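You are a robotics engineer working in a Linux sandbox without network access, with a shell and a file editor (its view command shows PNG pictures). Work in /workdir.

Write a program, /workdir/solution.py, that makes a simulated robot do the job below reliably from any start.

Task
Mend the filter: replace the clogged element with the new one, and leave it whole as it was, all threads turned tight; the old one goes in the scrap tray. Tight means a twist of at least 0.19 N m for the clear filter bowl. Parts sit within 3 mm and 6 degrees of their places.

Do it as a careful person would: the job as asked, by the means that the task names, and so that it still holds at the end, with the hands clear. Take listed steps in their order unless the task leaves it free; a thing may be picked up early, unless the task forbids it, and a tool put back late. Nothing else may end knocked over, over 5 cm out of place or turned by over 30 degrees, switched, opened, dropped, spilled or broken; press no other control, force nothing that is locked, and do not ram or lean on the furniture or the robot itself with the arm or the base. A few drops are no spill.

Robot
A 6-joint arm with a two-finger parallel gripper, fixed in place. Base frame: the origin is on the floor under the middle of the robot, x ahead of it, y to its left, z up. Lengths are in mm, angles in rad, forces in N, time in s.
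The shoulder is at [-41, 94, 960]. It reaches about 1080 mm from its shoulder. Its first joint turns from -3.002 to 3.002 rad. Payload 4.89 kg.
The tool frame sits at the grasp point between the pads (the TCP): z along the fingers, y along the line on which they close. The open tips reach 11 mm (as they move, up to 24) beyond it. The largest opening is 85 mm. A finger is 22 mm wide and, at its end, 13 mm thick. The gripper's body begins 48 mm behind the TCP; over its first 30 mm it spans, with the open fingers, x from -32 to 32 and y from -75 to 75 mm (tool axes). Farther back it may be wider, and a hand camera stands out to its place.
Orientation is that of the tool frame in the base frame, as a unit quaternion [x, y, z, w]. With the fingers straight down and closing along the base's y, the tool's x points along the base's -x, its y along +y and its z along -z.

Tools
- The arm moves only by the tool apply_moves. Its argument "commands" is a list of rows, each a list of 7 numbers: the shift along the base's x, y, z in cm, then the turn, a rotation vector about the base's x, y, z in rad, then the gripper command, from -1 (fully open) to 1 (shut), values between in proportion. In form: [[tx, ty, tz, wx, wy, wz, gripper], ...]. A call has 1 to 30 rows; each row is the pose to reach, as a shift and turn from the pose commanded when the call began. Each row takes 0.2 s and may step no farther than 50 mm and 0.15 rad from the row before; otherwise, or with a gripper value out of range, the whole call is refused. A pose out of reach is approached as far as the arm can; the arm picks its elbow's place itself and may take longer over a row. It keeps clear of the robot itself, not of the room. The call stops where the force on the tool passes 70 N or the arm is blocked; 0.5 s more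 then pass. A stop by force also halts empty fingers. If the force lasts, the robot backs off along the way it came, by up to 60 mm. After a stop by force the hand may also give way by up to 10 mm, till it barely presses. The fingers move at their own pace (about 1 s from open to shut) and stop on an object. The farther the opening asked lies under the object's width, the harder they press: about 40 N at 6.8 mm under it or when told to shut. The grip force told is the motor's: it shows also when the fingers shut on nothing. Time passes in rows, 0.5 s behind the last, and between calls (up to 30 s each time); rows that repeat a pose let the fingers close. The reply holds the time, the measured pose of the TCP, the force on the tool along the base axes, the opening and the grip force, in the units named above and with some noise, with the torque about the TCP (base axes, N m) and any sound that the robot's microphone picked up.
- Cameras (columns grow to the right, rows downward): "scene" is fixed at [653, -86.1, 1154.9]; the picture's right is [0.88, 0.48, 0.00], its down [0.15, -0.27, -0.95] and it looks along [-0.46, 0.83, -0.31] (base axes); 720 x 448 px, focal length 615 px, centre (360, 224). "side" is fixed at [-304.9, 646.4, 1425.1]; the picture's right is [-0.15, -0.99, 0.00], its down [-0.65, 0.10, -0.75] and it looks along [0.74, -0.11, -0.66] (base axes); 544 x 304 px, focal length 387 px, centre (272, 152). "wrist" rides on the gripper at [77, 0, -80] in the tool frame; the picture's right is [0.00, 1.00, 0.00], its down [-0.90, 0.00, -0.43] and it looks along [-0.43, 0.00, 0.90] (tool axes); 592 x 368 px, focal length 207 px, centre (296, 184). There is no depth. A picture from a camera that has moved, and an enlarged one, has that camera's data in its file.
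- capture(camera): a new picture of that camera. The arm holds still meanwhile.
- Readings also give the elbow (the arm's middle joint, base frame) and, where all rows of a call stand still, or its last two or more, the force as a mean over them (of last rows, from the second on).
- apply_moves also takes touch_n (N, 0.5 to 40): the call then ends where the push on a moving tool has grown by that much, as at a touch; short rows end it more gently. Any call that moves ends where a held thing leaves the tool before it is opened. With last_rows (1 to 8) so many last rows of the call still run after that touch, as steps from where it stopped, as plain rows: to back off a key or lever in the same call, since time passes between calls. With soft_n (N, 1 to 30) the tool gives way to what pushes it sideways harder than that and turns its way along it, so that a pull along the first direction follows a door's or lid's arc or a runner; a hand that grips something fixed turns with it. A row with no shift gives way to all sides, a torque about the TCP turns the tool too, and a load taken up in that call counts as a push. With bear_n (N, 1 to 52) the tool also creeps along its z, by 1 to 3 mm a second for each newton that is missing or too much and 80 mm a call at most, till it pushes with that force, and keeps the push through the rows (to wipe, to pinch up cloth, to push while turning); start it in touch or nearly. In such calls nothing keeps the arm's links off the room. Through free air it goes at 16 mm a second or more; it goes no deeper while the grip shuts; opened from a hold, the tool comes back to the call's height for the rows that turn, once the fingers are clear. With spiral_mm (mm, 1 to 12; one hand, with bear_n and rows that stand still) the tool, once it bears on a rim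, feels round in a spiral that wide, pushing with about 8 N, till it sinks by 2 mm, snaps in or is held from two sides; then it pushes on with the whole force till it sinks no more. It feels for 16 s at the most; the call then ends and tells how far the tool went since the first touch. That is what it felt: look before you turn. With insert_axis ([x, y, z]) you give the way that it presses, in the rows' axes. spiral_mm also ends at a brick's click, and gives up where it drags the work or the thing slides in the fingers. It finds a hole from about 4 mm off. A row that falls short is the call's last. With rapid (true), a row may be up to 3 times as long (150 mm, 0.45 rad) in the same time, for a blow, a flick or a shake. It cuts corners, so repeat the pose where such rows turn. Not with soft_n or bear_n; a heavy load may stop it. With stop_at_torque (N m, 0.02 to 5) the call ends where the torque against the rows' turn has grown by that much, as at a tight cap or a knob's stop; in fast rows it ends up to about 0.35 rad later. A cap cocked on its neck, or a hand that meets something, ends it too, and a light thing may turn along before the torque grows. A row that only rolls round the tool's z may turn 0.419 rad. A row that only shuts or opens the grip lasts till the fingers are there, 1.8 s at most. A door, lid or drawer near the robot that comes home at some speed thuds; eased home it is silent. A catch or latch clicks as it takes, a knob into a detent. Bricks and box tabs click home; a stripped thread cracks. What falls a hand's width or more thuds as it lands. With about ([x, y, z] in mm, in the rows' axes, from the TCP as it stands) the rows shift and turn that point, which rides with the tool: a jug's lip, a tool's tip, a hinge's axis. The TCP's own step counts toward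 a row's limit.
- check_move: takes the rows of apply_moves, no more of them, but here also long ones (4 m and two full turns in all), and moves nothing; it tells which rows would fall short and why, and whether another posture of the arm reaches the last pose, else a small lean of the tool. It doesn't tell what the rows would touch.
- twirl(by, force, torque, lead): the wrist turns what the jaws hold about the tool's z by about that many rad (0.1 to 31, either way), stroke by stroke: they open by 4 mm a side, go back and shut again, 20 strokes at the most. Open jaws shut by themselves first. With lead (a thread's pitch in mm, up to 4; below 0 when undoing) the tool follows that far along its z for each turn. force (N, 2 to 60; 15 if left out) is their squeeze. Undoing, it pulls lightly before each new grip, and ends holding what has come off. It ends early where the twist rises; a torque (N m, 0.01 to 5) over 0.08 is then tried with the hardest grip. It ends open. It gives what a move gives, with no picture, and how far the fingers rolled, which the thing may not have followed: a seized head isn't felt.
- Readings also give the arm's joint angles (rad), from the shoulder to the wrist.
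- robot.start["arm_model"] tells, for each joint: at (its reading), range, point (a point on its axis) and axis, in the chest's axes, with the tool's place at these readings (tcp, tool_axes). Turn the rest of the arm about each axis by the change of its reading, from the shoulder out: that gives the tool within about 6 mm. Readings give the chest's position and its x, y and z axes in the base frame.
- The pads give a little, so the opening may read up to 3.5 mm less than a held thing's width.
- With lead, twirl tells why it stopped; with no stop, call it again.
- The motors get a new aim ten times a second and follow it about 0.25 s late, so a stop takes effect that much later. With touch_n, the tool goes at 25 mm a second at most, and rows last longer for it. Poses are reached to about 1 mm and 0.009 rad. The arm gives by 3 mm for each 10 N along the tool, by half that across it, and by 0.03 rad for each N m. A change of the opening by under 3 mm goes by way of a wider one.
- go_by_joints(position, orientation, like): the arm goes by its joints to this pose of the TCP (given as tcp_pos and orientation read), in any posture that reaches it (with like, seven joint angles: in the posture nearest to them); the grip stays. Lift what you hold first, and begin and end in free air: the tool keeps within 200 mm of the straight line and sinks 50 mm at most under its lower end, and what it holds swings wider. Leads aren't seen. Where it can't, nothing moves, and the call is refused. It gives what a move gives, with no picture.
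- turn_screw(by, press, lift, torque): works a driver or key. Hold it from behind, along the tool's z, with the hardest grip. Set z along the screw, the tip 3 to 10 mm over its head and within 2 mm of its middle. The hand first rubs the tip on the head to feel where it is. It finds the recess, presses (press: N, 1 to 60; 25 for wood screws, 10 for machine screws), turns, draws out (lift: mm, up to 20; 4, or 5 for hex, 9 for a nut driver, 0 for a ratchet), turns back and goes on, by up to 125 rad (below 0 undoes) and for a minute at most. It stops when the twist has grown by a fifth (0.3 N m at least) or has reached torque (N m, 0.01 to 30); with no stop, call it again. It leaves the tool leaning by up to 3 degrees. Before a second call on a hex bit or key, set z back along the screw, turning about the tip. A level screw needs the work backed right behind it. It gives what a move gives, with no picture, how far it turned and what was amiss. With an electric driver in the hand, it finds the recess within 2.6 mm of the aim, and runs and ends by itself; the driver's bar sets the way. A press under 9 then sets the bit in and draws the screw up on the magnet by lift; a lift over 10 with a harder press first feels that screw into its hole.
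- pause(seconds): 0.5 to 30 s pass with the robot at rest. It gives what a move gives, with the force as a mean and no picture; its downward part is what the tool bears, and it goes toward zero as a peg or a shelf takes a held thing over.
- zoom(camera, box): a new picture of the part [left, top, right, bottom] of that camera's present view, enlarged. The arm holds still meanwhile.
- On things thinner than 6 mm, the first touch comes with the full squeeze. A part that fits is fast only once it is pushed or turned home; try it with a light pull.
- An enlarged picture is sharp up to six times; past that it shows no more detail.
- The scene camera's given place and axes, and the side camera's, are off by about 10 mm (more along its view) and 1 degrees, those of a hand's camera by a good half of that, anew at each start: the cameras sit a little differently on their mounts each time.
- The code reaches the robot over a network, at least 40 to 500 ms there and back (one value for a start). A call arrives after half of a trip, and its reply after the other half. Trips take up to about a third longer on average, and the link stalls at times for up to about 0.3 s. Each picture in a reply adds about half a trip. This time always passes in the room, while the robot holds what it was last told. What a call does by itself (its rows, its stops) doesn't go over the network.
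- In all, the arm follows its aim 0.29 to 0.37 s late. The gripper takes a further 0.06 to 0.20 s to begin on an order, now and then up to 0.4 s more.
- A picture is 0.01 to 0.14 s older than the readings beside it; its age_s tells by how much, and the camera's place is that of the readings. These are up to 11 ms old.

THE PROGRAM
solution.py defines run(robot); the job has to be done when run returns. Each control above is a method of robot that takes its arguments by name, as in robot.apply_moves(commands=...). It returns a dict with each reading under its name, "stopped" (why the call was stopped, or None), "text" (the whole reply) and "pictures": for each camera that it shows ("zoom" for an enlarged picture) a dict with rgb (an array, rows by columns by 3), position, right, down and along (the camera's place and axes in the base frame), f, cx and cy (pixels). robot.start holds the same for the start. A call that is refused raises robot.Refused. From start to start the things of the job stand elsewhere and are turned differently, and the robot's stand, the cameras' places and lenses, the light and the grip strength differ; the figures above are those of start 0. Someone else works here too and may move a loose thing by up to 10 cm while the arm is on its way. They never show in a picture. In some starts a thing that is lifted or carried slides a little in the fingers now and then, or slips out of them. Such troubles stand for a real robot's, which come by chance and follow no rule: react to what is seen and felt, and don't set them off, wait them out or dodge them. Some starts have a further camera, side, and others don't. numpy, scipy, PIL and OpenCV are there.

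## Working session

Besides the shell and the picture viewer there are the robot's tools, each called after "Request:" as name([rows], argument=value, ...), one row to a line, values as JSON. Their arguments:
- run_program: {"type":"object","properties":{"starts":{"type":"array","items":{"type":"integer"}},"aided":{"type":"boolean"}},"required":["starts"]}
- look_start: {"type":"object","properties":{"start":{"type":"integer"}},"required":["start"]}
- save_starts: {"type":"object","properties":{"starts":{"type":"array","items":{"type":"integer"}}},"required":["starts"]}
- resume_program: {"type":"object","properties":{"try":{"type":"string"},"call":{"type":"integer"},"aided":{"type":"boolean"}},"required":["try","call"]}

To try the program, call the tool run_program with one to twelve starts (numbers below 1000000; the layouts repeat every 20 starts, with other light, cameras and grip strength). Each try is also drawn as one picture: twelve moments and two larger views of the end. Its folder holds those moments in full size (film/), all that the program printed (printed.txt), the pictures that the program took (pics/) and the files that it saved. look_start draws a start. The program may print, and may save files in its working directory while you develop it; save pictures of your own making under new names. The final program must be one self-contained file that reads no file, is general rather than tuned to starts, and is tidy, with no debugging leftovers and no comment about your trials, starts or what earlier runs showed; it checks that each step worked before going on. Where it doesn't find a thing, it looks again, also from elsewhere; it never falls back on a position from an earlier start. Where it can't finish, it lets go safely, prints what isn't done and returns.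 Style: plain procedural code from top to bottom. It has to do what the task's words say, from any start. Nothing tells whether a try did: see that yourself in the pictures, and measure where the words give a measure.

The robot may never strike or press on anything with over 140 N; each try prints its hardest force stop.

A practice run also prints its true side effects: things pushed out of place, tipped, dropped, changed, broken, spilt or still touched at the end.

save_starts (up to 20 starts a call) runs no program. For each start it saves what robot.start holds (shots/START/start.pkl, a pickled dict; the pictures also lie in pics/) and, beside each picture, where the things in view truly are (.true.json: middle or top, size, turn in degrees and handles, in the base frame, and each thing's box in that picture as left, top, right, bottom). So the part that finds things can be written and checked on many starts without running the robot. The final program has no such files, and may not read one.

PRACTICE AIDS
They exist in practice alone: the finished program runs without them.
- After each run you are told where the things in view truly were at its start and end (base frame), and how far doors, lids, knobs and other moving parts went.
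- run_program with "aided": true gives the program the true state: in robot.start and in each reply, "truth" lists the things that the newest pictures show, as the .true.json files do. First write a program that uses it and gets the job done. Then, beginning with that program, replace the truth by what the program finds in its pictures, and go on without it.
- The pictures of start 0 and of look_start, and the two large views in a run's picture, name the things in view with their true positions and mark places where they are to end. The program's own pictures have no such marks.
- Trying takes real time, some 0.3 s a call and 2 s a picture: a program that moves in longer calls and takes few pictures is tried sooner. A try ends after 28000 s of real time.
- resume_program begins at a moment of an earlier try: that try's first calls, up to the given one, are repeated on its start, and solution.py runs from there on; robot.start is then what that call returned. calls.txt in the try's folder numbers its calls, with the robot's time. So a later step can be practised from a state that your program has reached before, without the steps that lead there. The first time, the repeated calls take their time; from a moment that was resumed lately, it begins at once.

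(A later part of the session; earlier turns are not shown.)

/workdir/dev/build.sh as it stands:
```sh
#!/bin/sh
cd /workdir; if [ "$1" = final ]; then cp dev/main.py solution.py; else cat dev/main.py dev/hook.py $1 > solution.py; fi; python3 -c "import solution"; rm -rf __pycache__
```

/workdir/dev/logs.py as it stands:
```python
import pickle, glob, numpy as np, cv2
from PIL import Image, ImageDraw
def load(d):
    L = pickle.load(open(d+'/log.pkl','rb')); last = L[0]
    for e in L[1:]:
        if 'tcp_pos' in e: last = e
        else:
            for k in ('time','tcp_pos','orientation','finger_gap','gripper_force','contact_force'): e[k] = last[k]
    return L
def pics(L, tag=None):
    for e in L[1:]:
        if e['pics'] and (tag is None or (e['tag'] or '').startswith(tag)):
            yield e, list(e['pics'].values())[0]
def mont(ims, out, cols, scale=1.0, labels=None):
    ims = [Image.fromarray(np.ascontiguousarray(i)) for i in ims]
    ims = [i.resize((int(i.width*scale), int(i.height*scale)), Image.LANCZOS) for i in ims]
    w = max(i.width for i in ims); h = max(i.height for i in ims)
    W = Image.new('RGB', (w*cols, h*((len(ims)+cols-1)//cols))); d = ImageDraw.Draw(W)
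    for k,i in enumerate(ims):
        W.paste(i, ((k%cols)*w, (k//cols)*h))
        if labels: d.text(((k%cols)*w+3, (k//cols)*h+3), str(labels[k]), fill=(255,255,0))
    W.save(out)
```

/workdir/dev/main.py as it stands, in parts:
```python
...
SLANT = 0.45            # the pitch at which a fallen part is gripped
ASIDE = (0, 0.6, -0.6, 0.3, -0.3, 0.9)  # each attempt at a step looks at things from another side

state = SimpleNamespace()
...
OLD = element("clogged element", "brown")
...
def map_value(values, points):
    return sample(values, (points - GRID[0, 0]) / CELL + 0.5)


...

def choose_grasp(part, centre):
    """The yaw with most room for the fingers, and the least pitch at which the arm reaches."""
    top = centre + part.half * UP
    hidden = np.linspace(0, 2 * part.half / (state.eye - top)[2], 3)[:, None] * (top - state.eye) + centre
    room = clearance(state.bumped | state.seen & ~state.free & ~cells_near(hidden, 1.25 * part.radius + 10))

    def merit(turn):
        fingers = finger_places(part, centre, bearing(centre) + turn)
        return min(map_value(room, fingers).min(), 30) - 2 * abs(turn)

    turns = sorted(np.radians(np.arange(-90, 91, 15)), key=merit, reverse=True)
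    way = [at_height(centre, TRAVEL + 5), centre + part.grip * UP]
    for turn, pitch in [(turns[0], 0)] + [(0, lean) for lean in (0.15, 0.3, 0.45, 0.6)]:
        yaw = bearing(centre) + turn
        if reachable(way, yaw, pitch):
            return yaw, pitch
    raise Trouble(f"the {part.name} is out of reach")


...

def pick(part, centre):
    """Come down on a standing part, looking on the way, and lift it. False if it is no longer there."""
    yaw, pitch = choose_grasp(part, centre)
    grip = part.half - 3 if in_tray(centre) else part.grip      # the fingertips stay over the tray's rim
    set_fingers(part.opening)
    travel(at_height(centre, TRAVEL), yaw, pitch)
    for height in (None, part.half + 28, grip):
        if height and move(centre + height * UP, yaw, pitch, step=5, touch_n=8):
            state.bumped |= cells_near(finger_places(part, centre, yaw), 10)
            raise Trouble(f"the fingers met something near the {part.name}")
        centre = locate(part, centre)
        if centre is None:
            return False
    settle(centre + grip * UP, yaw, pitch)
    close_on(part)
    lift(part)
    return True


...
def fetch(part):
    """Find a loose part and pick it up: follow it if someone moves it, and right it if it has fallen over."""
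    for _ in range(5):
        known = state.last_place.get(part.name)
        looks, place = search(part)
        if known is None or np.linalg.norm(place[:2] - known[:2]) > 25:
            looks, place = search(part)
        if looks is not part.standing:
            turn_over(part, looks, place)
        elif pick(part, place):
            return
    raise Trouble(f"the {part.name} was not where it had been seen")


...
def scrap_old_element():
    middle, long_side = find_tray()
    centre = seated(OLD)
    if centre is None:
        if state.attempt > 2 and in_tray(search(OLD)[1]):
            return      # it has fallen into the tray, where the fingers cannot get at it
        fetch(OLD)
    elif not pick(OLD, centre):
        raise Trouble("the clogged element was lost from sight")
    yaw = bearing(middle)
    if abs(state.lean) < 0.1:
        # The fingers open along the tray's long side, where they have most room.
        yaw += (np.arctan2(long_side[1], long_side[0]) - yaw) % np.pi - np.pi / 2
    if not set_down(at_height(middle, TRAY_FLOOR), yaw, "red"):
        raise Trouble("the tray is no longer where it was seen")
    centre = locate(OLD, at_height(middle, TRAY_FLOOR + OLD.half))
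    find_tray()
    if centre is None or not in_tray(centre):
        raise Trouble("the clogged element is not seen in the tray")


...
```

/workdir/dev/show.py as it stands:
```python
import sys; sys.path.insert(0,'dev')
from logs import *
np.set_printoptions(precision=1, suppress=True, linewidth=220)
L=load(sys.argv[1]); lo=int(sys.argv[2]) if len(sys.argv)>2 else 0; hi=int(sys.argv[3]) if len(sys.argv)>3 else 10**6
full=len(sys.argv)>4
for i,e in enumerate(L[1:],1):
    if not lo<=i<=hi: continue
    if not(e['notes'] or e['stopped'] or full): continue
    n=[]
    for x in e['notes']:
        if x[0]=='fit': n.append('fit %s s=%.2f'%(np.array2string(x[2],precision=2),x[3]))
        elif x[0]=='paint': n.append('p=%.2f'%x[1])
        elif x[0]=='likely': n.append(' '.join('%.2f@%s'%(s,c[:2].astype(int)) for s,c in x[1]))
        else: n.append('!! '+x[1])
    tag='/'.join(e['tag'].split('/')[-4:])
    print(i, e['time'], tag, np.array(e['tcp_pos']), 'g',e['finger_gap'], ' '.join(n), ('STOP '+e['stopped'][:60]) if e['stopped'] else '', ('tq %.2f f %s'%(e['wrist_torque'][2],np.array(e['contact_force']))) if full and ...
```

View /workdir/runs/020_start70/film.png

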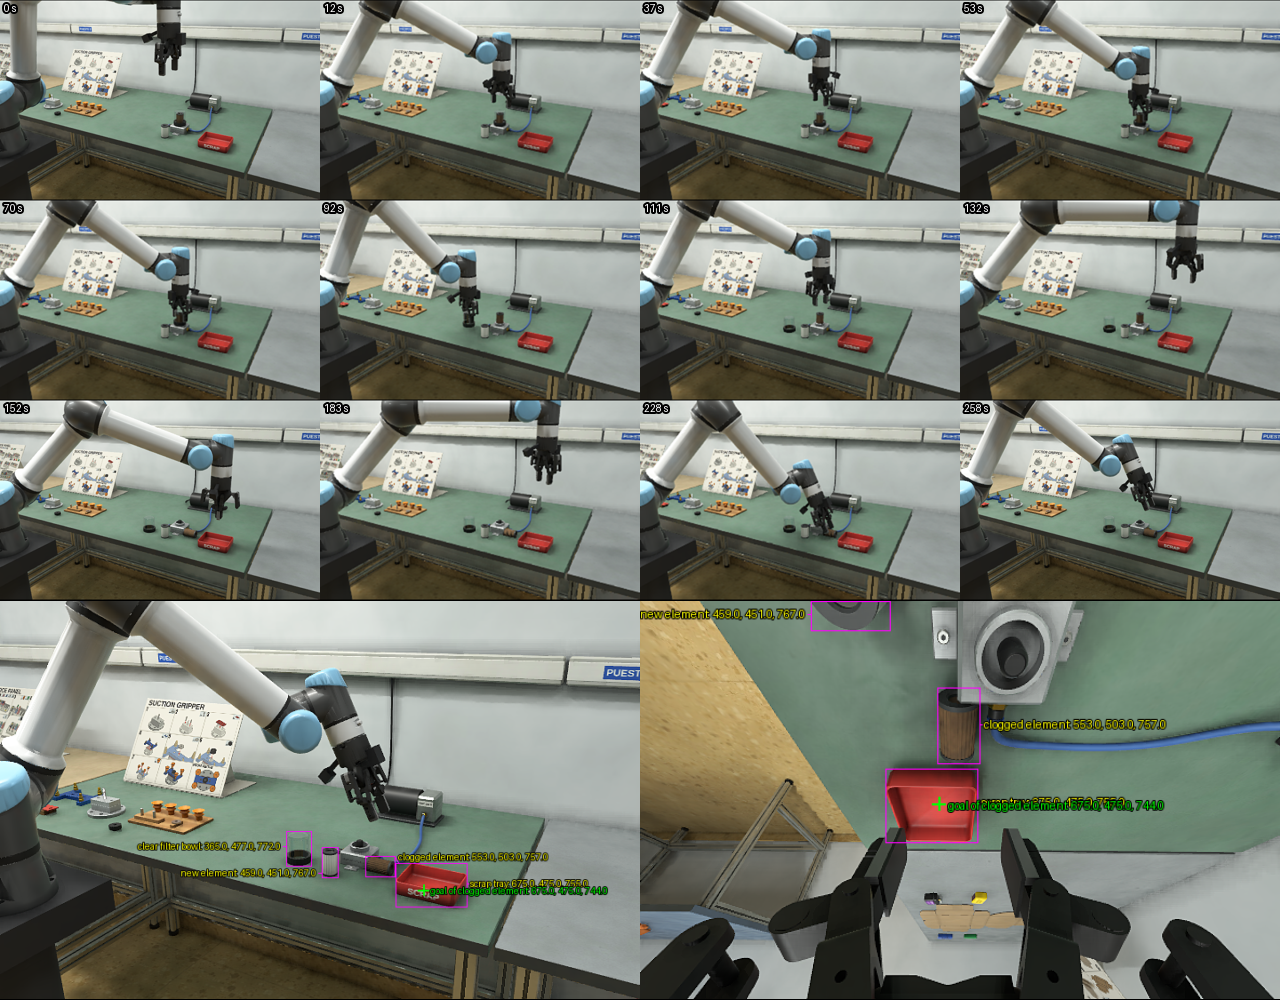

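```bash
cd /workdir; python3 dev/show.py runs/020_start65 60 215 | cut -c1-200 | head -70; echo; python3 dev/show.py runs/020_start66 45 110 full | cut -c1-220 | head -70
```

```text
62 109.7 take_bowl_off/bowl_height/close_view [541.6 585.5 888.8] g 72.0 fit [540.58 584.53 816.6 ] s=0.67  
65 112.3 fetch/search/overview/wide_view [ 570.6  500.4 1018.3] g 72.0 0.92@[604 516] 0.69@[596 556] 0.57@[464 592]  
66 112.3 fetch/search/match/close_view [ 570.6  500.4 1018.3] g 72.0 fit [603.2  514.55 771.75] s=2.86 p=0.94  
67 112.3 fetch/search/match/close_view [ 570.6  500.4 1018.3] g 72.0 fit [603.1  564.9  771.75] s=0.60 p=0.44  
68 112.3 fetch/search/match/close_view [ 570.6  500.4 1018.3] g 72.0 fit [475.75 578.6  771.75] s=0.44 p=0.15 0.76@[600 504] 0.63@[596 540]  
69 112.3 fetch/search/match/close_view [ 570.6  500.4 1018.3] g 72.0 fit [598.7  503.   771.75] s=1.38 p=0.52  
70 112.3 fetch/search/match/close_view [ 570.6  500.4 1018.3] g 72.0 fit [601.65 543.9  771.75] s=0.53 p=0.38 0.89@[428 576] 0.88@[440 624] 0.88@[628 508]  
71 112.3 fetch/search/match/close_view [ 570.6  500.4 1018.3] g 72.0 fit [429.95 582.35 766.25   1.53] s=0.54 p=0.44  
72 112.3 fetch/search/match/close_view [ 570.6  500.4 1018.3] g 72.0 fit [440.1  620.1  766.25  -2.13] s=0.72 p=0.54  
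73 112.3 fetch/search/match/close_view [ 570.6  500.4 1018.3] g 72.0 fit [631.55 520.45 766.25   3.47] s=0.43 p=0.82  
76 121.5 fetch/search/overview/wide_view [ 594.8  475.9 1020.8] g 72.0 0.88@[604 516] 0.68@[596 556]  
77 121.5 fetch/search/match/close_view [ 594.8  475.9 1020.8] g 72.0 fit [603.2  514.05 771.75] s=2.95 p=0.96  
78 121.5 fetch/search/match/close_view [ 594.8  475.9 1020.8] g 72.0 fit [602.65 563.85 771.75] s=0.66 p=0.53 0.71@[604 500] 0.61@[600 536]  
79 121.5 fetch/search/match/close_view [ 594.8  475.9 1020.8] g 72.0 fit [601.05 499.95 771.75] s=1.18 p=0.65  
80 121.5 fetch/search/match/close_view [ 594.8  475.9 1020.8] g 72.0 fit [602.1  522.   771.75] s=0.51 p=0.33 0.85@[440 620] 0.84@[604 492] 0.84@[428 572]  
81 121.5 fetch/search/match/close_view [ 594.8  475.9 1020.8] g 72.0 fit [442.3  619.85 766.25  -2.19] s=0.72 p=0.59  
82 121.5 fetch/search/match/close_view [ 594.8  475.9 1020.8] g 72.0 fit [600.75 504.55 766.25   1.51] s=0.70 p=0.18  
83 121.5 fetch/search/match/close_view [ 594.8  475.9 1020.8] g 72.0 fit [429.45 581.95 766.25   1.56] s=0.58 p=0.32  
87 134.2 pick/locate/match/close_view [604.1 513.8 890.7] g 72.0 fit [602.55 513.7  771.75] s=1.77 p=0.49  
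90 139.2 fetch/search/overview/wide_view [ 594.   475.  1020.2] g 72.0 0.90@[604 516] 0.76@[596 556] 0.68@[464 592]  
91 139.2 fetch/search/match/close_view [ 594.   475.  1020.2] g 72.0 fit [603.2  514.35 771.75] s=2.92 p=0.95  
92 139.2 fetch/search/match/close_view [ 594.   475.  1020.2] g 72.0 fit [602.7  564.1  771.75] s=0.66 p=0.50  
93 139.2 fetch/search/match/close_view [ 594.   475.  1020.2] g 72.0 fit [474.1  581.3  771.75] s=0.33 p=0.19 0.81@[604 500] 0.71@[612 536] 0.65@[456 584]  
94 139.2 fetch/search/match/close_view [ 594.   475.  1020.2] g 72.0 fit [600.9  500.   771.75] s=1.16 p=0.65  
95 139.2 fetch/search/match/close_view [ 594.   475.  1020.2] g 72.0 fit [601.6  522.45 771.75] s=0.48 p=0.35  
96 139.2 fetch/search/match/close_view [ 594.   475.  1020.2] g 72.0 fit [443.7  583.05 771.75] s=0.43 p=0.52 0.93@[428 572] 0.93@[504 448] 0.92@[440 620]  
97 139.2 fetch/search/match/close_view [ 594.   475.  1020.2] g 72.0 fit [429.   582.25 766.25   1.55] s=0.60 p=0.41  
98 139.2 fetch/search/match/close_view [ 594.   475.  1020.2] g 72.0 fit [503.05 436.8  766.25  -0.01] s=0.95 p=0.84  
99 139.2 fetch/search/match/close_view [ 594.   475.  1020.2] g 72.0 fit [442.   620.3  766.25  -2.18] s=0.73 p=0.61  
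103 153.8 pick/locate/match/close_view [603.8 513.  889.7] g 72.0 fit [602.55 513.85 771.75] s=1.77 p=0.49  
106 159.1 fetch/search/overview/wide_view [ 594.4  475.5 1020. ] g 72.0 0.91@[604 516] 0.77@[604 556] 0.70@[464 592]  
107 159.1 fetch/search/match/close_view [ 594.4  475.5 1020. ] g 72.0 fit [602.85 514.05 771.75] s=2.93 p=0.96  
108 159.1 fetch/search/match/close_view [ 594.4  475.5 1020. ] g 72.0 fit [610.65 563.   771.75] s=0.59 p=0.46  
109 159.1 fetch/search/match/close_view [ 594.4  475.5 1020. ] g 72.0 fit [474.6  579.3  771.75] s=0.36 p=0.28 0.84@[604 500] 0.73@[612 536] 0.68@[568 512]  
110 159.1 fetch/search/match/close_view [ 594.4  475.5 1020. ] g 72.0 fit [600.9  500.   771.75] s=1.16 p=0.81  
111 159.1 fetch/search/match/close_view [ 594.4  475.5 1020. ] g 72.0 fit [601.45 522.45 771.75] s=0.49 p=0.41  
112 159.1 fetch/search/match/close_view [ 594.4  475.5 1020. ] g 72.0 fit [556.45 520.3  771.75] s=0.46 p=0.23 0.94@[448 620] 0.94@[596 488] 0.94@[504 456]  
113 159.1 fetch/search/match/close_view [ 594.4  475.5 1020. ] g 72.0 fit [439.2  619.8  766.25  -2.12] s=0.75 p=0.38  
114 159.1 fetch/search/match/close_view [ 594.4  475.5 1020. ] g 72.0 fit [598.6  499.55 766.25   1.33] s=0.62 p=0.46  
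115 159.1 fetch/search/match/close_view [ 594.4  475.5 1020. ] g 72.0 fit [504.15 465.75 766.25  -0.01] s=1.02 p=0.85  
119 174.0 pick/locate/match/close_view [602.5 514.5 889.4] g 72.0 fit [602.65 513.7  771.75] s=1.83 p=0.49  
122 179.1 fetch/search/overview/wide_view [ 593.4  474.1 1020.2] g 72.0 0.89@[604 516] 0.73@[596 556] 0.60@[464 592]  
123 179.1 fetch/search/match/close_view [ 593.4  474.1 1020.2] g 72.0 fit [603.05 514.05 771.75] s=2.92 p=0.95  
124 179.1 fetch/search/match/close_view [ 593.4  474.1 1020.2] g 72.0 fit [602.65 563.8  771.75] s=0.67 p=0.45  
125 179.1 fetch/search/match/close_view [ 593.4  474.1 1020.2] g 72.0 fit [474.95 579.   771.75] s=0.38 p=0.18 0.77@[604 500] 0.66@[612 536] 0.59@[568 512]  
126 179.1 fetch/search/match/close_view [ 593.4  474.1 1020.2] g 72.0 fit [600.75 499.8  771.75] s=1.17 p=0.68  
127 179.1 fetch/search/match/close_view [ 593.4  474.1 1020.2] g 72.0 fit [602.05 522.15 771.75] s=0.48 p=0.38  
128 179.1 fetch/search/match/close_view [ 593.4  474.1 1020.2] g 72.0 fit [557.95 520.35 771.75] s=0.50 p=0.24 0.89@[440 620] 0.89@[428 572] 0.89@[504 456]  
129 179.1 fetch/search/match/close_view [ 593.4  474.1 1020.2] g 72.0 fit [440.3  619.65 766.25  -2.14] s=0.74 p=0.51  
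130 179.1 fetch/search/match/close_view [ 593.4  474.1 1020.2] g 72.0 fit [429.15 581.9  766.25   1.56] s=0.62 p=0.29  
131 179.1 fetch/search/match/close_view [ 593.4  474.1 1020.2] g 72.0 fit [504.2  465.75 766.25  -0.01] s=1.03 p=0.81  
135 193.2 pick/locate/match/close_view [605.1 514.5 889.2] g 72.0 fit [602.7  513.75 771.75] s=1.81 p=0.49  
138 198.3 fetch/search/overview/wide_view [ 594.4  475.7 1020. ] g 72.0 0.90@[604 516] 0.74@[596 556] 0.64@[464 592]  
139 198.3 fetch/search/match/close_view [ 594.4  475.7 1020. ] g 72.0 fit [602.85 514.35 771.75] s=2.96 p=0.95  
140 198.3 fetch/search/match/close_view [ 594.4  475.7 1020. ] g 72.0 fit [602.35 564.15 771.75] s=0.67 p=0.52  
141 198.3 fetch/search/match/close_view [ 594.4  475.7 1020. ] g 72.0 fit [473.75 607.85 771.75] s=0.43 p=0.20 0.78@[604 500] 0.68@[608 536] 0.61@[456 584]  
142 198.3 fetch/search/match/close_view [ 594.4  475.7 1020. ] g 72.0 fit [600.75 500.15 771.75] s=1.21 p=0.66  
143 198.3 fetch/search/match/close_view [ 594.4  475.7 1020. ] g 72.0 fit [601.15 522.3  771.75] s=0.47 p=0.46  
144 198.3 fetch/search/match/close_view [ 594.4  475.7 1020. ] g 72.0 fit [443.35 582.9  771.75] s=0.40 p=0.51 0.91@[504 456] 0.90@[552 452] 0.90@[596 488]  
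145 198.3 fetch/search/match/close_view [ 594.4  475.7 1020. ] g 72.0 fit [504.   465.9  766.25  -0.03] s=1.00 p=0.85  
146 198.3 fetch/search/match/close_view [ 594.4  475.7 1020. ] g 72.0 fit [552.5  462.35 766.25   3.09] s=0.77 p=0.77  
147 198.3 fetch/search/match/close_view [ 594.4  475.7 1020. ] g 72.0 fit [598.45 500.15 766.25   1.33] s=0.60 p=0.52  
151 212.1 pick/locate/match/close_view [602.5 513.6 890.2] g 72.0 fit [602.7  513.55 771.75] s=1.81 p=0.49 !! the bowl was not where it had been seen  
157 219.1 take_bowl_off/bowl_height/close_view [540.1 585.2 890.1] g 72.0 fit [540.58 584.53 817.05] s=0.70  
160 221.8 fetch/search/overview/wide_view [ 564.6  507.5 1018.5] g 72.0 0.86@[604 516] 0.72@[440 920] 0.65@[444 884]  
161 221.8 fetch/search/match/close_view [ 564.6  507.5 1018.5] g 72.0 fit [603.2  513.9  771.75] s=2.79 p=0.96  
162 221.8 fetch/search/match/close_view [ 564.6  507.5 1018.5] g 72.0 fit [430.4  928.45 771.75] s=0.50 p=0.34  
163 221.8 fetch/search/match/close_view [ 564.6  507.5 1018.5] g 72.0 fit [439.95 882.05 771.75] s=0.21 p=0.38 0.73@[588 516] 0.70@[448 860] 0.64@[556 800]  
164 221.8 fetch/search/match/close_view [ 564.6  507.5 1018.5] g 72.0 fit [590.3  513.1  771.75] s=1.40 p=0.66  
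165 221.8 fetch/search/match/close_view [ 564.6  507.5 1018.5] g 72.0 fit [447.15 871.85 771.75] s=0.43 p=0.35  

45 94.4 take_bowl_off/unscrew/twist/send [490.1 584.7 817.8] g 50.5   tq 0.01 f [-0.7 -0.5  0.1]
46 96.5 take_bowl_off/unscrew/move/send [490.  584.5 827.8] g 50.5   tq -0.02 f [ 0.5  1.  -1.3]
47 100.6 lift/rise/move/send [491.1 585.5 902.9] g 0.2   tq 0.03 f [-0.6 -0.7 -0.5]
48 102.1 lift/rise/move/send [491.1 585.5 902.8] g 0.2   tq 0.00 f [-0.8  0.6 -0.1]
49 102.1 lift/rise/move/send [491.1 585.5 902.8] g 0.2   
50 102.1 lift/rise/move/send [491.1 585.5 902.8] g 0.2 !! the bowl left the fingers  
51 105.6 free_hand/set_fingers/send [491.1 585.5 902.9] g 52.4   tq 0.03 f [0.2 0.5 0.3]
52 105.6 take_bowl_off/overview/reachable [491.1 585.5 902.9] g 52.4   
53 110.2 overview/travel/move/send [ 486.8  513.8 1021.5] g 52.4   tq 0.02 f [ 0.4 -0.7  0.1]
54 110.2 take_bowl_off/overview/wide_view [ 486.8  513.8 1021.5] g 52.4   
55 112.7 bowl_height/look_at_seat/set_fingers/send [ 486.8  514.2 1021.1] g 72.7   tq -0.02 f [-0.2  0.5 -0.4]
56 114.6 look_at_seat/travel/move/send [490.4 584.5 890.4] g 72.7   tq 0.00 f [ 1.1 -0.4  0.6]
57 114.6 take_bowl_off/bowl_height/close_view [490.4 584.5 890.4] g 72.7 fit [489.94 585.17 810.45] s=2.59  
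58 116.7 unscrew/grip_bowl/set_fingers/send [490.4 584.2 890.5] g 72.7   tq -0.04 f [-0.5  0.7 -0.7]
59 120.0 unscrew/grip_bowl/twist/send [490.2 585.1 890.8] g 72.7   tq -0.02 f [-0.6  0.6  0. ]
60 122.1 grip_bowl/settle/move/send [489.9 584.2 816.3] g 72.7   tq 0.01 f [-0.3  0.3 -0.3]
61 123.4 grip_bowl/settle/move/send [489.4 585.2 815.1] g 72.7   tq 0.05 f [-0.7 -0.2  0. ]
62 124.7 grip_bowl/settle/move/send [489.4 586.1 816.2] g 72.7   tq -0.02 f [-0.6  0.7 -0.4]
63 126.8 grip_bowl/close_on/set_fingers/send [490.5 585.7 816.6] g 50.6   tq 0.02 f [ 2.7 -1.   1.7]
64 129.1 take_bowl_off/unscrew/twist/send [490.1 585.9 816.4] g 50.6   tq -0.54 f [ 2.9 -1.5  0.3]
65 133.2 take_bowl_off/unscrew/twist/send [490.1 585.1 817. ] g 50.6   tq -0.52 f [-0.3 -6.   0.5]
66 135.9 unscrew/grip_bowl/set_fingers/send [490.1 585.  817.1] g 72.2   tq -0.02 f [ 0.  -0.1  0.2]
67 140.2 unscrew/grip_bowl/twist/send [490.1 586.4 817.2] g 72.2   tq -0.02 f [ 0.4 -0.6 -0.6]
68 141.5 grip_bowl/settle/move/send [490.4 585.9 815.8] g 72.2   tq 0.00 f [-0.3  0.6  0. ]
69 142.8 grip_bowl/settle/move/send [489.6 583.9 815.6] g 72.2   tq 0.00 f [0.1 0.2 0.7]
70 144.0 grip_bowl/settle/move/send [489.9 585.1 815.7] g 72.2   tq 0.00 f [-1.  -0.3  0.2]
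71 146.8 grip_bowl/close_on/set_fingers/send [490.2 585.  816. ] g 50.7   tq 0.00 f [ 0.8 -0.2  0.7]
72 149.1 take_bowl_off/unscrew/twist/send [489.9 585.1 816.6] g 50.7   tq -0.55 f [ 3.1 -2.  -0.5]
73 153.9 take_bowl_off/unscrew/twist/send [489.6 584.8 817.5] g 50.7   tq -0.53 f [-1.  -4.3 -0.6]
74 156.2 unscrew/grip_bowl/set_fingers/send [489.6 584.8 817.5] g 72.1   tq 0.05 f [ 0.1  0.3 -0.2]
75 160.4 unscrew/grip_bowl/twist/send [489.4 585.5 818.5] g 72.1   tq 0.01 f [1.5 0.3 0.1]
76 161.8 grip_bowl/settle/move/send [489.6 585.5 816.4] g 71.6   tq -0.03 f [ 0.3 -0.6 -0.1]
77 164.6 grip_bowl/close_on/set_fingers/send [490.3 585.3 816.9] g 50.9   tq -0.03 f [-0.1  0.3  2.3]
78 166.8 take_bowl_off/unscrew/twist/send [490.2 585.2 816.5] g 50.9   tq -0.58 f [-0.1 -1.2  0.4]
79 168.9 take_bowl_off/unscrew/twist/send [490.3 584.9 815.6] g 50.9 !! the arm was stopped: stopped in row 6: the held thing left the tool; the commanded pose is now the measured one STOP stopped in row 6: the held thin
80 170.7 free_hand/set_fingers/send [489.5 584.8 815.7] g 70.9   tq 0.03 f [0.3 0.6 0.5]
81 172.6 free_hand/rise/move/send [488.7 584.9 889.9] g 70.9   tq -0.01 f [-0.2 -0.8 -0.4]
82 172.6 take_bowl_off/overview/reachable [488.7 584.9 889.9] g 70.9   
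83 175.1 overview/travel/move/send [ 423.8  562.  1020.6] g 70.9   tq 0.00 f [ 0.   1.  -0.5]
84 175.1 take_bowl_off/overview/wide_view [ 423.8  562.  1020.6] g 70.9   
85 177.9 bowl_height/look_at_seat/set_fingers/send [ 423.9  562.  1020.8] g 72.6   tq 0.02 f [ 0.6 -0.9  0. ]
86 179.8 look_at_seat/travel/move/send [491.1 585.3 890.9] g 72.6   tq -0.01 f [-0.1 -0.4  0.2]
87 179.8 take_bowl_off/bowl_height/close_view [491.1 585.3 890.9] g 72.6 fit [489.94 585.17 808.45] s=2.55  
88 182.0 unscrew/grip_bowl/set_fingers/send [491.  585.2 890.8] g 72.6   tq 0.00 f [-0.3  0.5  1.2]
89 184.5 unscrew/grip_bowl/twist/send [491.1 585.4 890.8] g 72.6   tq 0.02 f [-0.4 -0.6  0.1]
90 186.5 grip_bowl/settle/move/send [490.4 584.6 814.5] g 72.6   tq 0.05 f [0.4 0.  1.4]
91 187.8 grip_bowl/settle/move/send [490.3 585.4 816.2] g 72.6   tq 0.00 f [ 0.5 -0.2 -0.4]
92 190.3 grip_bowl/close_on/set_fingers/send [490.3 585.3 816.5] g 50.7   tq -0.02 f [-0.5  0.4  0. ]
93 192.6 take_bowl_off/unscrew/twist/send [489.7 585.4 816.4] g 50.7   tq 0.02 f [ 1.8  0.2 -0.4]
94 196.7 take_bowl_off/unscrew/twist/send [489.5 585.1 818.7] g 50.7   tq -0.01 f [ 1.9 -1.4 -0.5]
95 198.7 unscrew/grip_bowl/set_fingers/send [488.8 585.9 818.7] g 72.8   tq 0.00 f [ 0.4 -0.1  0.4]
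96 203.2 unscrew/grip_bowl/twist/send [488.8 586.  818.8] g 72.8   tq 0.02 f [-0.1  0.7 -0.9]
97 204.6 grip_bowl/settle/move/send [490.  585.1 815.9] g 72.8   tq 0.00 f [-0.4 -0.4 -0.5]
98 207.3 grip_bowl/close_on/set_fingers/send [489.8 585.  816.1] g 50.5   tq -0.01 f [ 0.3 -0.4 -1. ]
99 209.6 take_bowl_off/unscrew/twist/send [489.8 585.  816.1] g 50.5   tq 0.04 f [ 1.4 -0.4  0.8]
100 213.7 take_bowl_off/unscrew/twist/send [490.1 584.8 818. ] g 50.5   tq 0.02 f [ 1.4  0.8 -0.5]
101 215.6 unscrew/grip_bowl/set_fingers/send [490.1 584.8 818.1] g 72.6   tq 0.00 f [ 0.4 -0.2  0. ]
102 219.9 unscrew/grip_bowl/twist/send [490.5 584.8 817.5] g 72.6   tq -0.01 f [ 0.2  0.5 -1. ]
103 221.2 grip_bowl/settle/move/send [489.6 584.9 816.8] g 72.6   tq 0.01 f [1.5 0.7 0. ]
104 222.5 grip_bowl/settle/move/send [489.2 584.9 815.6] g 72.6   tq 0.01 f [-0.4  0.2  0.6]
105 223.8 grip_bowl/settle/move/send [490.1 585.1 815.9] g 72.6   tq -0.01 f [-0.2  0.1 -0.3]
106 225.8 grip_bowl/close_on/set_fingers/send [490.2 585.1 816.2] g 50.3   tq -0.01 f [-0.1 -0.5  0.4]
107 228.2 take_bowl_off/unscrew/twist/send [490.2 585.8 816. ] g 50.3   tq -0.02 f [-0.7 -0.8  3.3]
108 232.3 take_bowl_off/unscrew/twist/send [490.6 585.6 816.6] g 50.3   tq 0.02 f [-1.  -1.  -0.1]
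109 234.4 take_bowl_off/unscrew/move/send [490.4 586.4 827. ] g 50.3   tq 0.03 f [ 0.2  0.1 -0.4]
110 236.3 lift/rise/move/send [490.5 585.5 904.1] g 50.3   tq 0.02 f [-0.3 -0.3 -0.2]
```

```bash
cd /workdir; python3 - <<'E'
import sys; sys.path.insert(0,'dev')
from logs import *
L=load('runs/020_start65')
ims=[list(L[i]['pics'].values())[0]['rgb'] for i in (76,77,87,103)]
mont(ims,'pics/m65.png',2,1.0,[76,77,87,103])
E
python3 dev/show.py runs/020_start65 165 200 | grep pick | cut -c1-200; cat dev/margins.py
```

```text
173 233.4 pick/locate/match/close_view [601.9 510.9 889.4] g 72.0 fit [602.75 513.4  771.75] s=2.69 p=0.90  
175 237.3 pick/locate/match/close_view [603.8 515.  833.3] g 72.0 fit [602.9  514.05 771.75] s=2.20 p=0.74  
177 241.1 pick/locate/match/close_view [602.6 513.7 779.8] g 72.0 fit [602.9  514.05 771.75] s=2.44 p=0.93  
182 248.2 pick/lift/check_hold/close_view [603.8 513.2 903.6] g 50.6 fit [9.4 0. ] s=3.11  
import sys; sys.path.insert(0,'dev')
from logs import *
from collections import defaultdict
T=defaultdict(list); Fa=defaultdict(list); looks=defaultdict(list)
for d in sorted(sum([glob.glob(a) for a in sys.argv[1:]],[])):
    L=load(d); n=defaultdict(int)
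    for i,e in enumerate(L[1:],1):
        tg=e['tag'].split('/'); notes=e['notes']
        if tg[-1]=='wide_view': n[tg[0]+('/search' if 'search' in tg else '/tray' if 'find_tray' in tg else '')]+=1
        if not notes or notes[0][0]!='fit': continue
        _,st,b,s=notes[0]; p=[x[1] for x in notes if x[0]=='paint']; p=p[0] if p else 1
        if 'check_hold' in tg: T[(tg[0],'hold',tg[-3])].append((s,p,d[5:],i)); continue
        if 'bowl_height' in tg:
            on=[t for t in e['truth'] if 'bowl' in t['name'] and np.linalg.norm(np.array(t['centre'])[:2]-b[:2])<4]
            (T if on else Fa)[(tg[0],'height')].append((s,b[2]-on[0]['centre'][2] if on else 0,d[5:],i)); continue
        if 'measure_filter' in tg: T[('measure',)].append((s,p,d[5:],i)); continue
        want={'take_bowl_off':'bowl','scrap_old_element':'clogged','fit_new_element':'new','put_bowl_on':'new' if 'fit_new_element' in tg else 'bowl'}[tg[0]]
        ok=[t for t in e['truth'] if want in t['name'] and np.linalg.norm(np.array(t['centre'])-b[:3])<4.5]
        key=(want,[k for k in ('search','pick','seated','locate') if k in tg][0],len(b))
        (T if ok else Fa)[key].append((s,p,d[5:],i))
    for k,v in n.items(): looks[k].append(v)
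for k in sorted(T):
    v=sorted(T[k]); f=sorted([x for x in Fa.get(k,[]) if x[1]>0.5 or 'height' in k],reverse=True)
    print(k,len(v),'true',[(round(float(x[0]),2),x[2][-4:],x[3]) for x in v[:3]],'p %.2f..%.2f'%(min(x[1] for x in v),max(x[1] for x in v)),'| false',len(Fa.get(k,[])),[(round(float(x[0]),2),round(float(x[1]),2),x[2],x[3]) for x in f[:3]])
for k in Fa:
    if k not in T: print(k,'only false',sorted([(round(float(x[0]),2),round(float(x[1]),2),x[2],x[3]) for x in Fa[k]],reverse=True)[:3])
for k,v in looks.items(): print(k,v)
```

View /workdir/pics/m65.png

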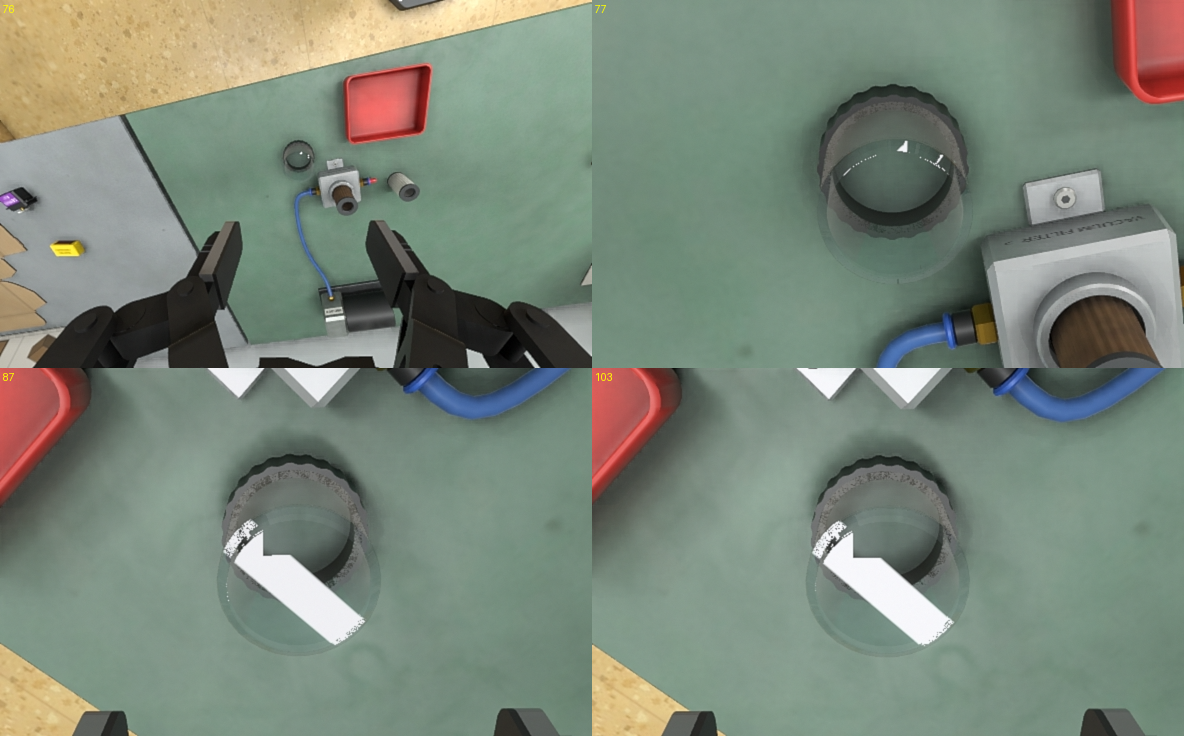

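```bash
cd /workdir; python3 dev/margins.py 'runs/019_*' 'runs/020_*' 2>&1 | cut -c1-260 | head -40
```

```text
('bowl', 'pick', 3) 93 true [(1.77, 'rt65', 87), (1.77, 'rt65', 103), (1.8, 'rt65', 225)] p 0.49..0.98 | false 1 []
('bowl', 'search', 3) 43 true [(2.64, 'rt32', 141), (2.72, 'rt28', 144), (2.73, 'rt69', 93)] p 0.80..0.96 | false 86 [(1.4, 0.66, '020_start65', 164), (1.38, 0.52, '020_start65', 69), (1.26, 0.63, '020_start65', 212)]
('bowl', 'search', 4) 6 true [(1.61, 'rt62', 64), (1.88, 'rt66', 243), (1.96, 'rt62', 107)] p 0.80..0.97 | false 72 [(1.97, 0.91, '020_start66', 234), (1.92, 0.8, '020_start69', 163), (1.85, 0.79, '020_start62', 76)]
('clogged', 'locate', 3) 22 true [(3.74, 'rt36', 93), (3.77, 'rt32', 86), (3.82, 'rt28', 88)] p 0.92..0.97 | false 0 []
('clogged', 'pick', 3) 83 true [(2.75, 'rt30', 75), (2.81, 'rt70', 76), (2.83, 'rt30', 73)] p 0.94..0.97 | false 2 []
('clogged', 'search', 3) 7 true [(2.79, 'rt60', 112), (2.96, 'rt60', 100), (3.07, 'rt60', 116)] p 0.94..0.96 | false 34 [(0.97, 0.73, '020_start63', 222), (0.96, 0.53, '020_start63', 362), (0.92, 0.79, '020_start63', 307)]
('clogged', 'search', 4) 8 true [(3.26, 'rt70', 149), (3.28, 'rt70', 144), (3.3, 'rt70', 166)] p 0.80..0.95 | false 57 [(1.63, 0.96, '020_start63', 369), (1.63, 0.58, '020_start63', 175), (1.63, 0.96, '020_start63', 352)]
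('clogged', 'seated', 3) 25 true [(2.71, 'rt36', 69), (2.82, 'rt32', 64), (2.83, 'rt30', 69)] p 0.94..0.96 | false 11 []
('fit_new_element', 'hold', 'carry_to') 22 true [(2.69, 'rt62', 220), (2.72, 'rt69', 277), (2.72, 'rt30', 123)] p 1.00..1.00 | false 0 []
('fit_new_element', 'hold', 'fit_new_element') 33 true [(2.6, 'rt64', 142), (2.66, 'rt69', 281), (2.71, 'rt30', 131)] p 1.00..1.00 | false 0 []
('fit_new_element', 'hold', 'lift') 23 true [(2.72, 'rt62', 218), (2.75, 'rt71', 142), (2.93, 'rt30', 121)] p 1.00..1.00 | false 0 []
('measure',) 144 true [(1.93, 'rt28', 9), (1.96, 'rt67', 9), (2.0, 'rt36', 9)] p 1.00..1.00 | false 0 []
('new', 'pick', 3) 71 true [(3.1, 'rt32', 109), (3.14, 'rt36', 115), (3.14, 'rt30', 113)] p 0.91..0.97 | false 2 []
('new', 'search', 3) 49 true [(2.18, 'rt30', 101), (2.55, 'rt64', 114), (2.73, 'rt66', 161)] p 0.93..0.98 | false 119 [(3.79, 0.5, '020_start65', 284), (3.76, 0.52, '019_start35', 102), (1.91, 0.98, '020_start60', 157)]
('new', 'search', 4) 3 true [(4.02, 'rt68', 138), (4.12, 'rt68', 163), (4.28, 'rt68', 172)] p 0.98..0.98 | false 9 [(1.35, 0.98, '020_start68', 140), (1.18, 0.77, '020_start68', 195), (1.16, 0.98, '020_start68', 165)]
('new', 'seated', 3) 45 true [(3.0, 'rt36', 136), (3.01, 'rt36', 142), (3.19, 'rt32', 131)] p 0.91..0.97 | false 24 [(1.36, 0.98, '019_start35', 97), (1.34, 0.96, '020_start62', 194), (1.32, 0.95, '019_start26', 93)]
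('put_bowl_on', 'height') 22 true [(2.35, 'rt28', 188), (2.43, 'rt32', 185), (2.43, 'rt29', 195)] p -4.26..1.85 | false 23 [(0.86, 0.0, '019_start35', 138), (0.84, 0.0, '020_start66', 197), (0.81, 0.0, '020_start60', 185)]
('put_bowl_on', 'hold', 'carry_to') 22 true [(2.21, 'rt28', 160), (2.39, 'rt68', 248), (2.48, 'rt64', 172)] p 1.00..1.00 | false 0 []
('put_bowl_on', 'hold', 'lift') 23 true [(2.44, 'rt28', 158), (2.5, 'rt67', 212), (2.52, 'rt24', 168)] p 1.00..1.00 | false 0 []
('scrap_old_element', 'hold', 'carry_to') 22 true [(2.4, 'rt20', 85), (2.72, 'rt36', 84), (2.73, 'rt65', 264)] p 1.00..1.00 | false 0 []
('scrap_old_element', 'hold', 'lift') 27 true [(2.39, 'rt36', 82), (2.44, 'rt29', 81), (2.49, 'rt63', 126)] p 1.00..1.00 | false 0 []
('scrap_old_element', 'hold', 'set_down') 22 true [(2.74, 'rt20', 90), (2.78, 'rt68', 87), (2.79, 'rt36', 90)] p 1.00..1.00 | false 0 []
('take_bowl_off', 'height') 26 true [(2.39, 'rt64', 25), (2.43, 'rt60', 24), (2.44, 'rt32', 25)] p -3.36..2.97 | false 8 [(0.9, 0.0, '020_start63', 61), (0.82, 0.0, '020_start62', 103), (0.81, 0.0, '020_start65', 193)]
('take_bowl_off', 'hold', 'carry_to') 24 true [(2.36, 'rt67', 50), (2.42, 'rt28', 49), (2.44, 'rt23', 47)] p 1.00..1.00 | false 0 []
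('take_bowl_off', 'hold', 'lift') 30 true [(2.74, 'rt28', 47), (2.75, 'rt69', 118), (2.76, 'rt62', 147)] p 1.00..1.00 | false 0 []
('take_bowl_off', 'hold', 'set_down') 24 true [(1.89, 'rt67', 55), (2.02, 'rt28', 54), (2.03, 'rt29', 58)] p 1.00..1.00 | false 0 []
find_filter [1, 1, 1, 1, 1, 1, 1, 1, 1, 1, 1, 1, 1, 1, 1, 1, 1, 1, 1, 1, 1, 1, 1, 1]
take_bowl_off [2, 2, 2, 2, 2, 2, 2, 2, 2, 2, 2, 2, 2, 2, 4, 3, 2, 5, 4, 2, 2, 4, 2, 2]
scrap_old_element/tray [3, 3, 3, 3, 3, 3, 3, 3, 3, 3, 3, 3, 4, 3, 3, 7, 3, 3, 3, 4, 3, 3, 7, 3]
scrap_old_element [1, 1, 1, 1, 1, 1, 1, 1, 1, 1, 1, 1, 1, 1, 1, 1, 1, 1, 1, 1, 1, 1]
fit_new_element/search [4, 2, 2, 3, 2, 2, 2, 2, 2, 2, 2, 2, 2, 2, 2, 4, 2, 2, 3, 6, 2, 4]
put_bowl_on/search [1, 1, 1, 1, 1, 1, 1, 1, 1, 1, 1, 1, 1, 1, 1, 1, 1, 4, 1, 2, 1, 1]
scrap_old_element/search [3, 43, 4, 8]
draw_back [1, 1, 1, 1, 1, 1, 1, 1, 1, 1]
take_bowl_off/search [4, 2, 9, 8]
```

```bash
cd /workdir; python3 - <<'E'
import sys; sys.path.insert(0,'dev')
from logs import *
out=[]
for d in sorted(glob.glob('runs/01[5-9]_*')+glob.glob('runs/020_*')):
    try: L=load(d)
    except Exception as ex: continue
    for i,e in enumerate(L[1:],1):
        tg=e.get('tag') or ''
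        n=e.get('notes') or []
        if 'pick' in tg and n and n[0][0]=='fit' and 'check_hold' not in tg and len(n)>1 and n[1][0]=='paint':
            if any('bowl' in t['name'] and np.linalg.norm(np.array(t['centre'])-n[0][2][:3])<4.5 for t in e.get('truth',[])) and ('bowl' in tg):
                out.append((round(float(n[0][3]*np.interp(n[1][1],(.5,.75),(0,1))),2),round(float(n[0][3]),2),round(float(n[1][1]),2),d[5:],i,int(e['tcp_pos'][2])))
out.sort(); print(len(out)); [print(o) for o in out[:22]]
E
python3 dev/show.py runs/020_start60 150 170 | cut -c1-180
```

```text
236
(0.0, 1.77, 0.49, '020_start65', 87, 890)
(0.0, 1.77, 0.49, '020_start65', 103, 889)
(0.0, 1.81, 0.49, '020_start65', 135, 889)
(0.0, 1.81, 0.49, '020_start65', 151, 890)
(0.0, 1.83, 0.49, '020_start65', 119, 889)
(1.8, 1.8, 0.87, '020_start65', 225, 780)
(2.0, 2.0, 0.76, '017_start7', 277, 781)
(2.03, 2.03, 0.85, '018_start16', 244, 780)
(2.06, 2.06, 0.89, '018_start0', 179, 780)
(2.06, 2.06, 0.9, '019_start28', 154, 779)
(2.08, 2.08, 0.82, '018_start15', 268, 778)
(2.08, 2.08, 0.88, '018_start0', 209, 780)
(2.08, 2.08, 0.88, '020_start69', 195, 781)
(2.08, 2.08, 0.97, '020_start65', 223, 832)
(2.09, 2.09, 0.86, '020_start67', 207, 780)
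(2.11, 2.11, 0.86, '018_start6', 168, 781)
(2.12, 2.12, 0.9, '018_start16', 150, 780)
(2.12, 2.2, 0.74, '020_start65', 175, 833)
(2.13, 2.13, 0.78, '019_start24', 163, 780)
(2.14, 2.14, 0.78, '017_start7', 239, 781)
(2.14, 2.14, 0.84, '019_start35', 153, 781)
(2.15, 2.15, 0.77, '019_start32', 149, 780)
150 213.8 fetch/search/match/close_view [ 325.9  646.3 1018.8] g 72.1 fit [338.55 639.55 766.72] s=0.45 p=0.70  
151 213.8 fetch/search/match/close_view [ 325.9  646.3 1018.8] g 72.1 fit [276.   585.   766.72] s=0.87 p=0.59  
154 217.8 fetch/search/overview/wide_view [ 108.8  667.3 1019.7] g 72.1 0.96@[112 704] 0.78@[336 652] 0.74@[340 692]  
155 217.8 fetch/search/match/close_view [ 108.8  667.3 1019.7] g 72.1 fit [112.65 706.6  766.72] s=3.71 p=0.97  
156 217.8 fetch/search/match/close_view [ 108.8  667.3 1019.7] g 72.1 fit [321.45 665.9  766.72] s=0.45 p=0.95  
157 217.8 fetch/search/match/close_view [ 108.8  667.3 1019.7] g 72.1 fit [334.   680.95 766.72] s=1.91 p=0.98  
161 223.1 pick/locate/match/close_view [113.2 707.5 889.4] g 52.0 fit [112.3  706.6  766.72] s=3.69 p=0.97  
163 227.1 pick/locate/match/close_view [112.5 706.9 821.5] g 52.0 fit [112.15 706.6  766.72] s=4.15 p=0.97  
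165 230.1 pick/locate/match/close_view [111.6 706.2 779. ] g 52.0 fit [112.3  706.95 766.72] s=4.25 p=0.97  
169 235.1 pick/lift/check_hold/close_view [113.  706.4 878.7] g 31.2 fit [12.1 -0. ] s=2.96  
```

```bash
cd /workdir; python3 - <<'E'
p='dev/main.py'; s=open(p).read()
def rep(a,b):
    global s
    assert s.count(a)==1,(a,s.count(a)); s=s.replace(a,b)
rep('''def choose_grasp(part, centre):
    """The yaw with most room for the fingers, and the least pitch at which the arm reaches."""''',
'''def choose_grasp(part, centre, aside=0):
    """The yaw with most room for the fingers, nearest to a turn aside, and the least pitch that reaches."""''')
rep("return min(map_value(room, fingers).min(), 30) - 2 * abs(turn)","return min(map_value(room, fingers).min(), 30) - 2 * abs(turn - aside)")
rep('''def pick(part, centre):
    """Come down on a standing part, looking on the way, and lift it. False if it is no longer there."""
    yaw, pitch = choose_grasp(part, centre)''','''def pick(part, centre, aside):
    """Come down on a standing part, looking on the way, and lift it. False if it is no longer seen there."""
    yaw, pitch = choose_grasp(part, centre, aside)''')
rep('''    for _ in range(5):
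        known = state.last_place.get(part.name)''','''    for aside in ASIDE:
        known = state.last_place.get(part.name)''')
rep("elif pick(part, place):","elif pick(part, place, aside):")
rep("elif not pick(OLD, centre):","elif not pick(OLD, centre, ASIDE[state.attempt]):")
rep("# each attempt at a step looks at things from another side","# each new attempt comes at things from another side")
open(p,'w').write(s)
E
awk 'length>120{print FILENAME": "FNR": "length}' dev/main.py; dev/build.sh; tail -3 solution.py
```

```text
    finally:
        first = dict(robot.start); first['final'] = {k: v for k, v in vars(state).items() if k not in ('robot', 'reading', 'held')}
        _pickle.dump([first] + LOG, open('log.pkl', 'wb'))
```

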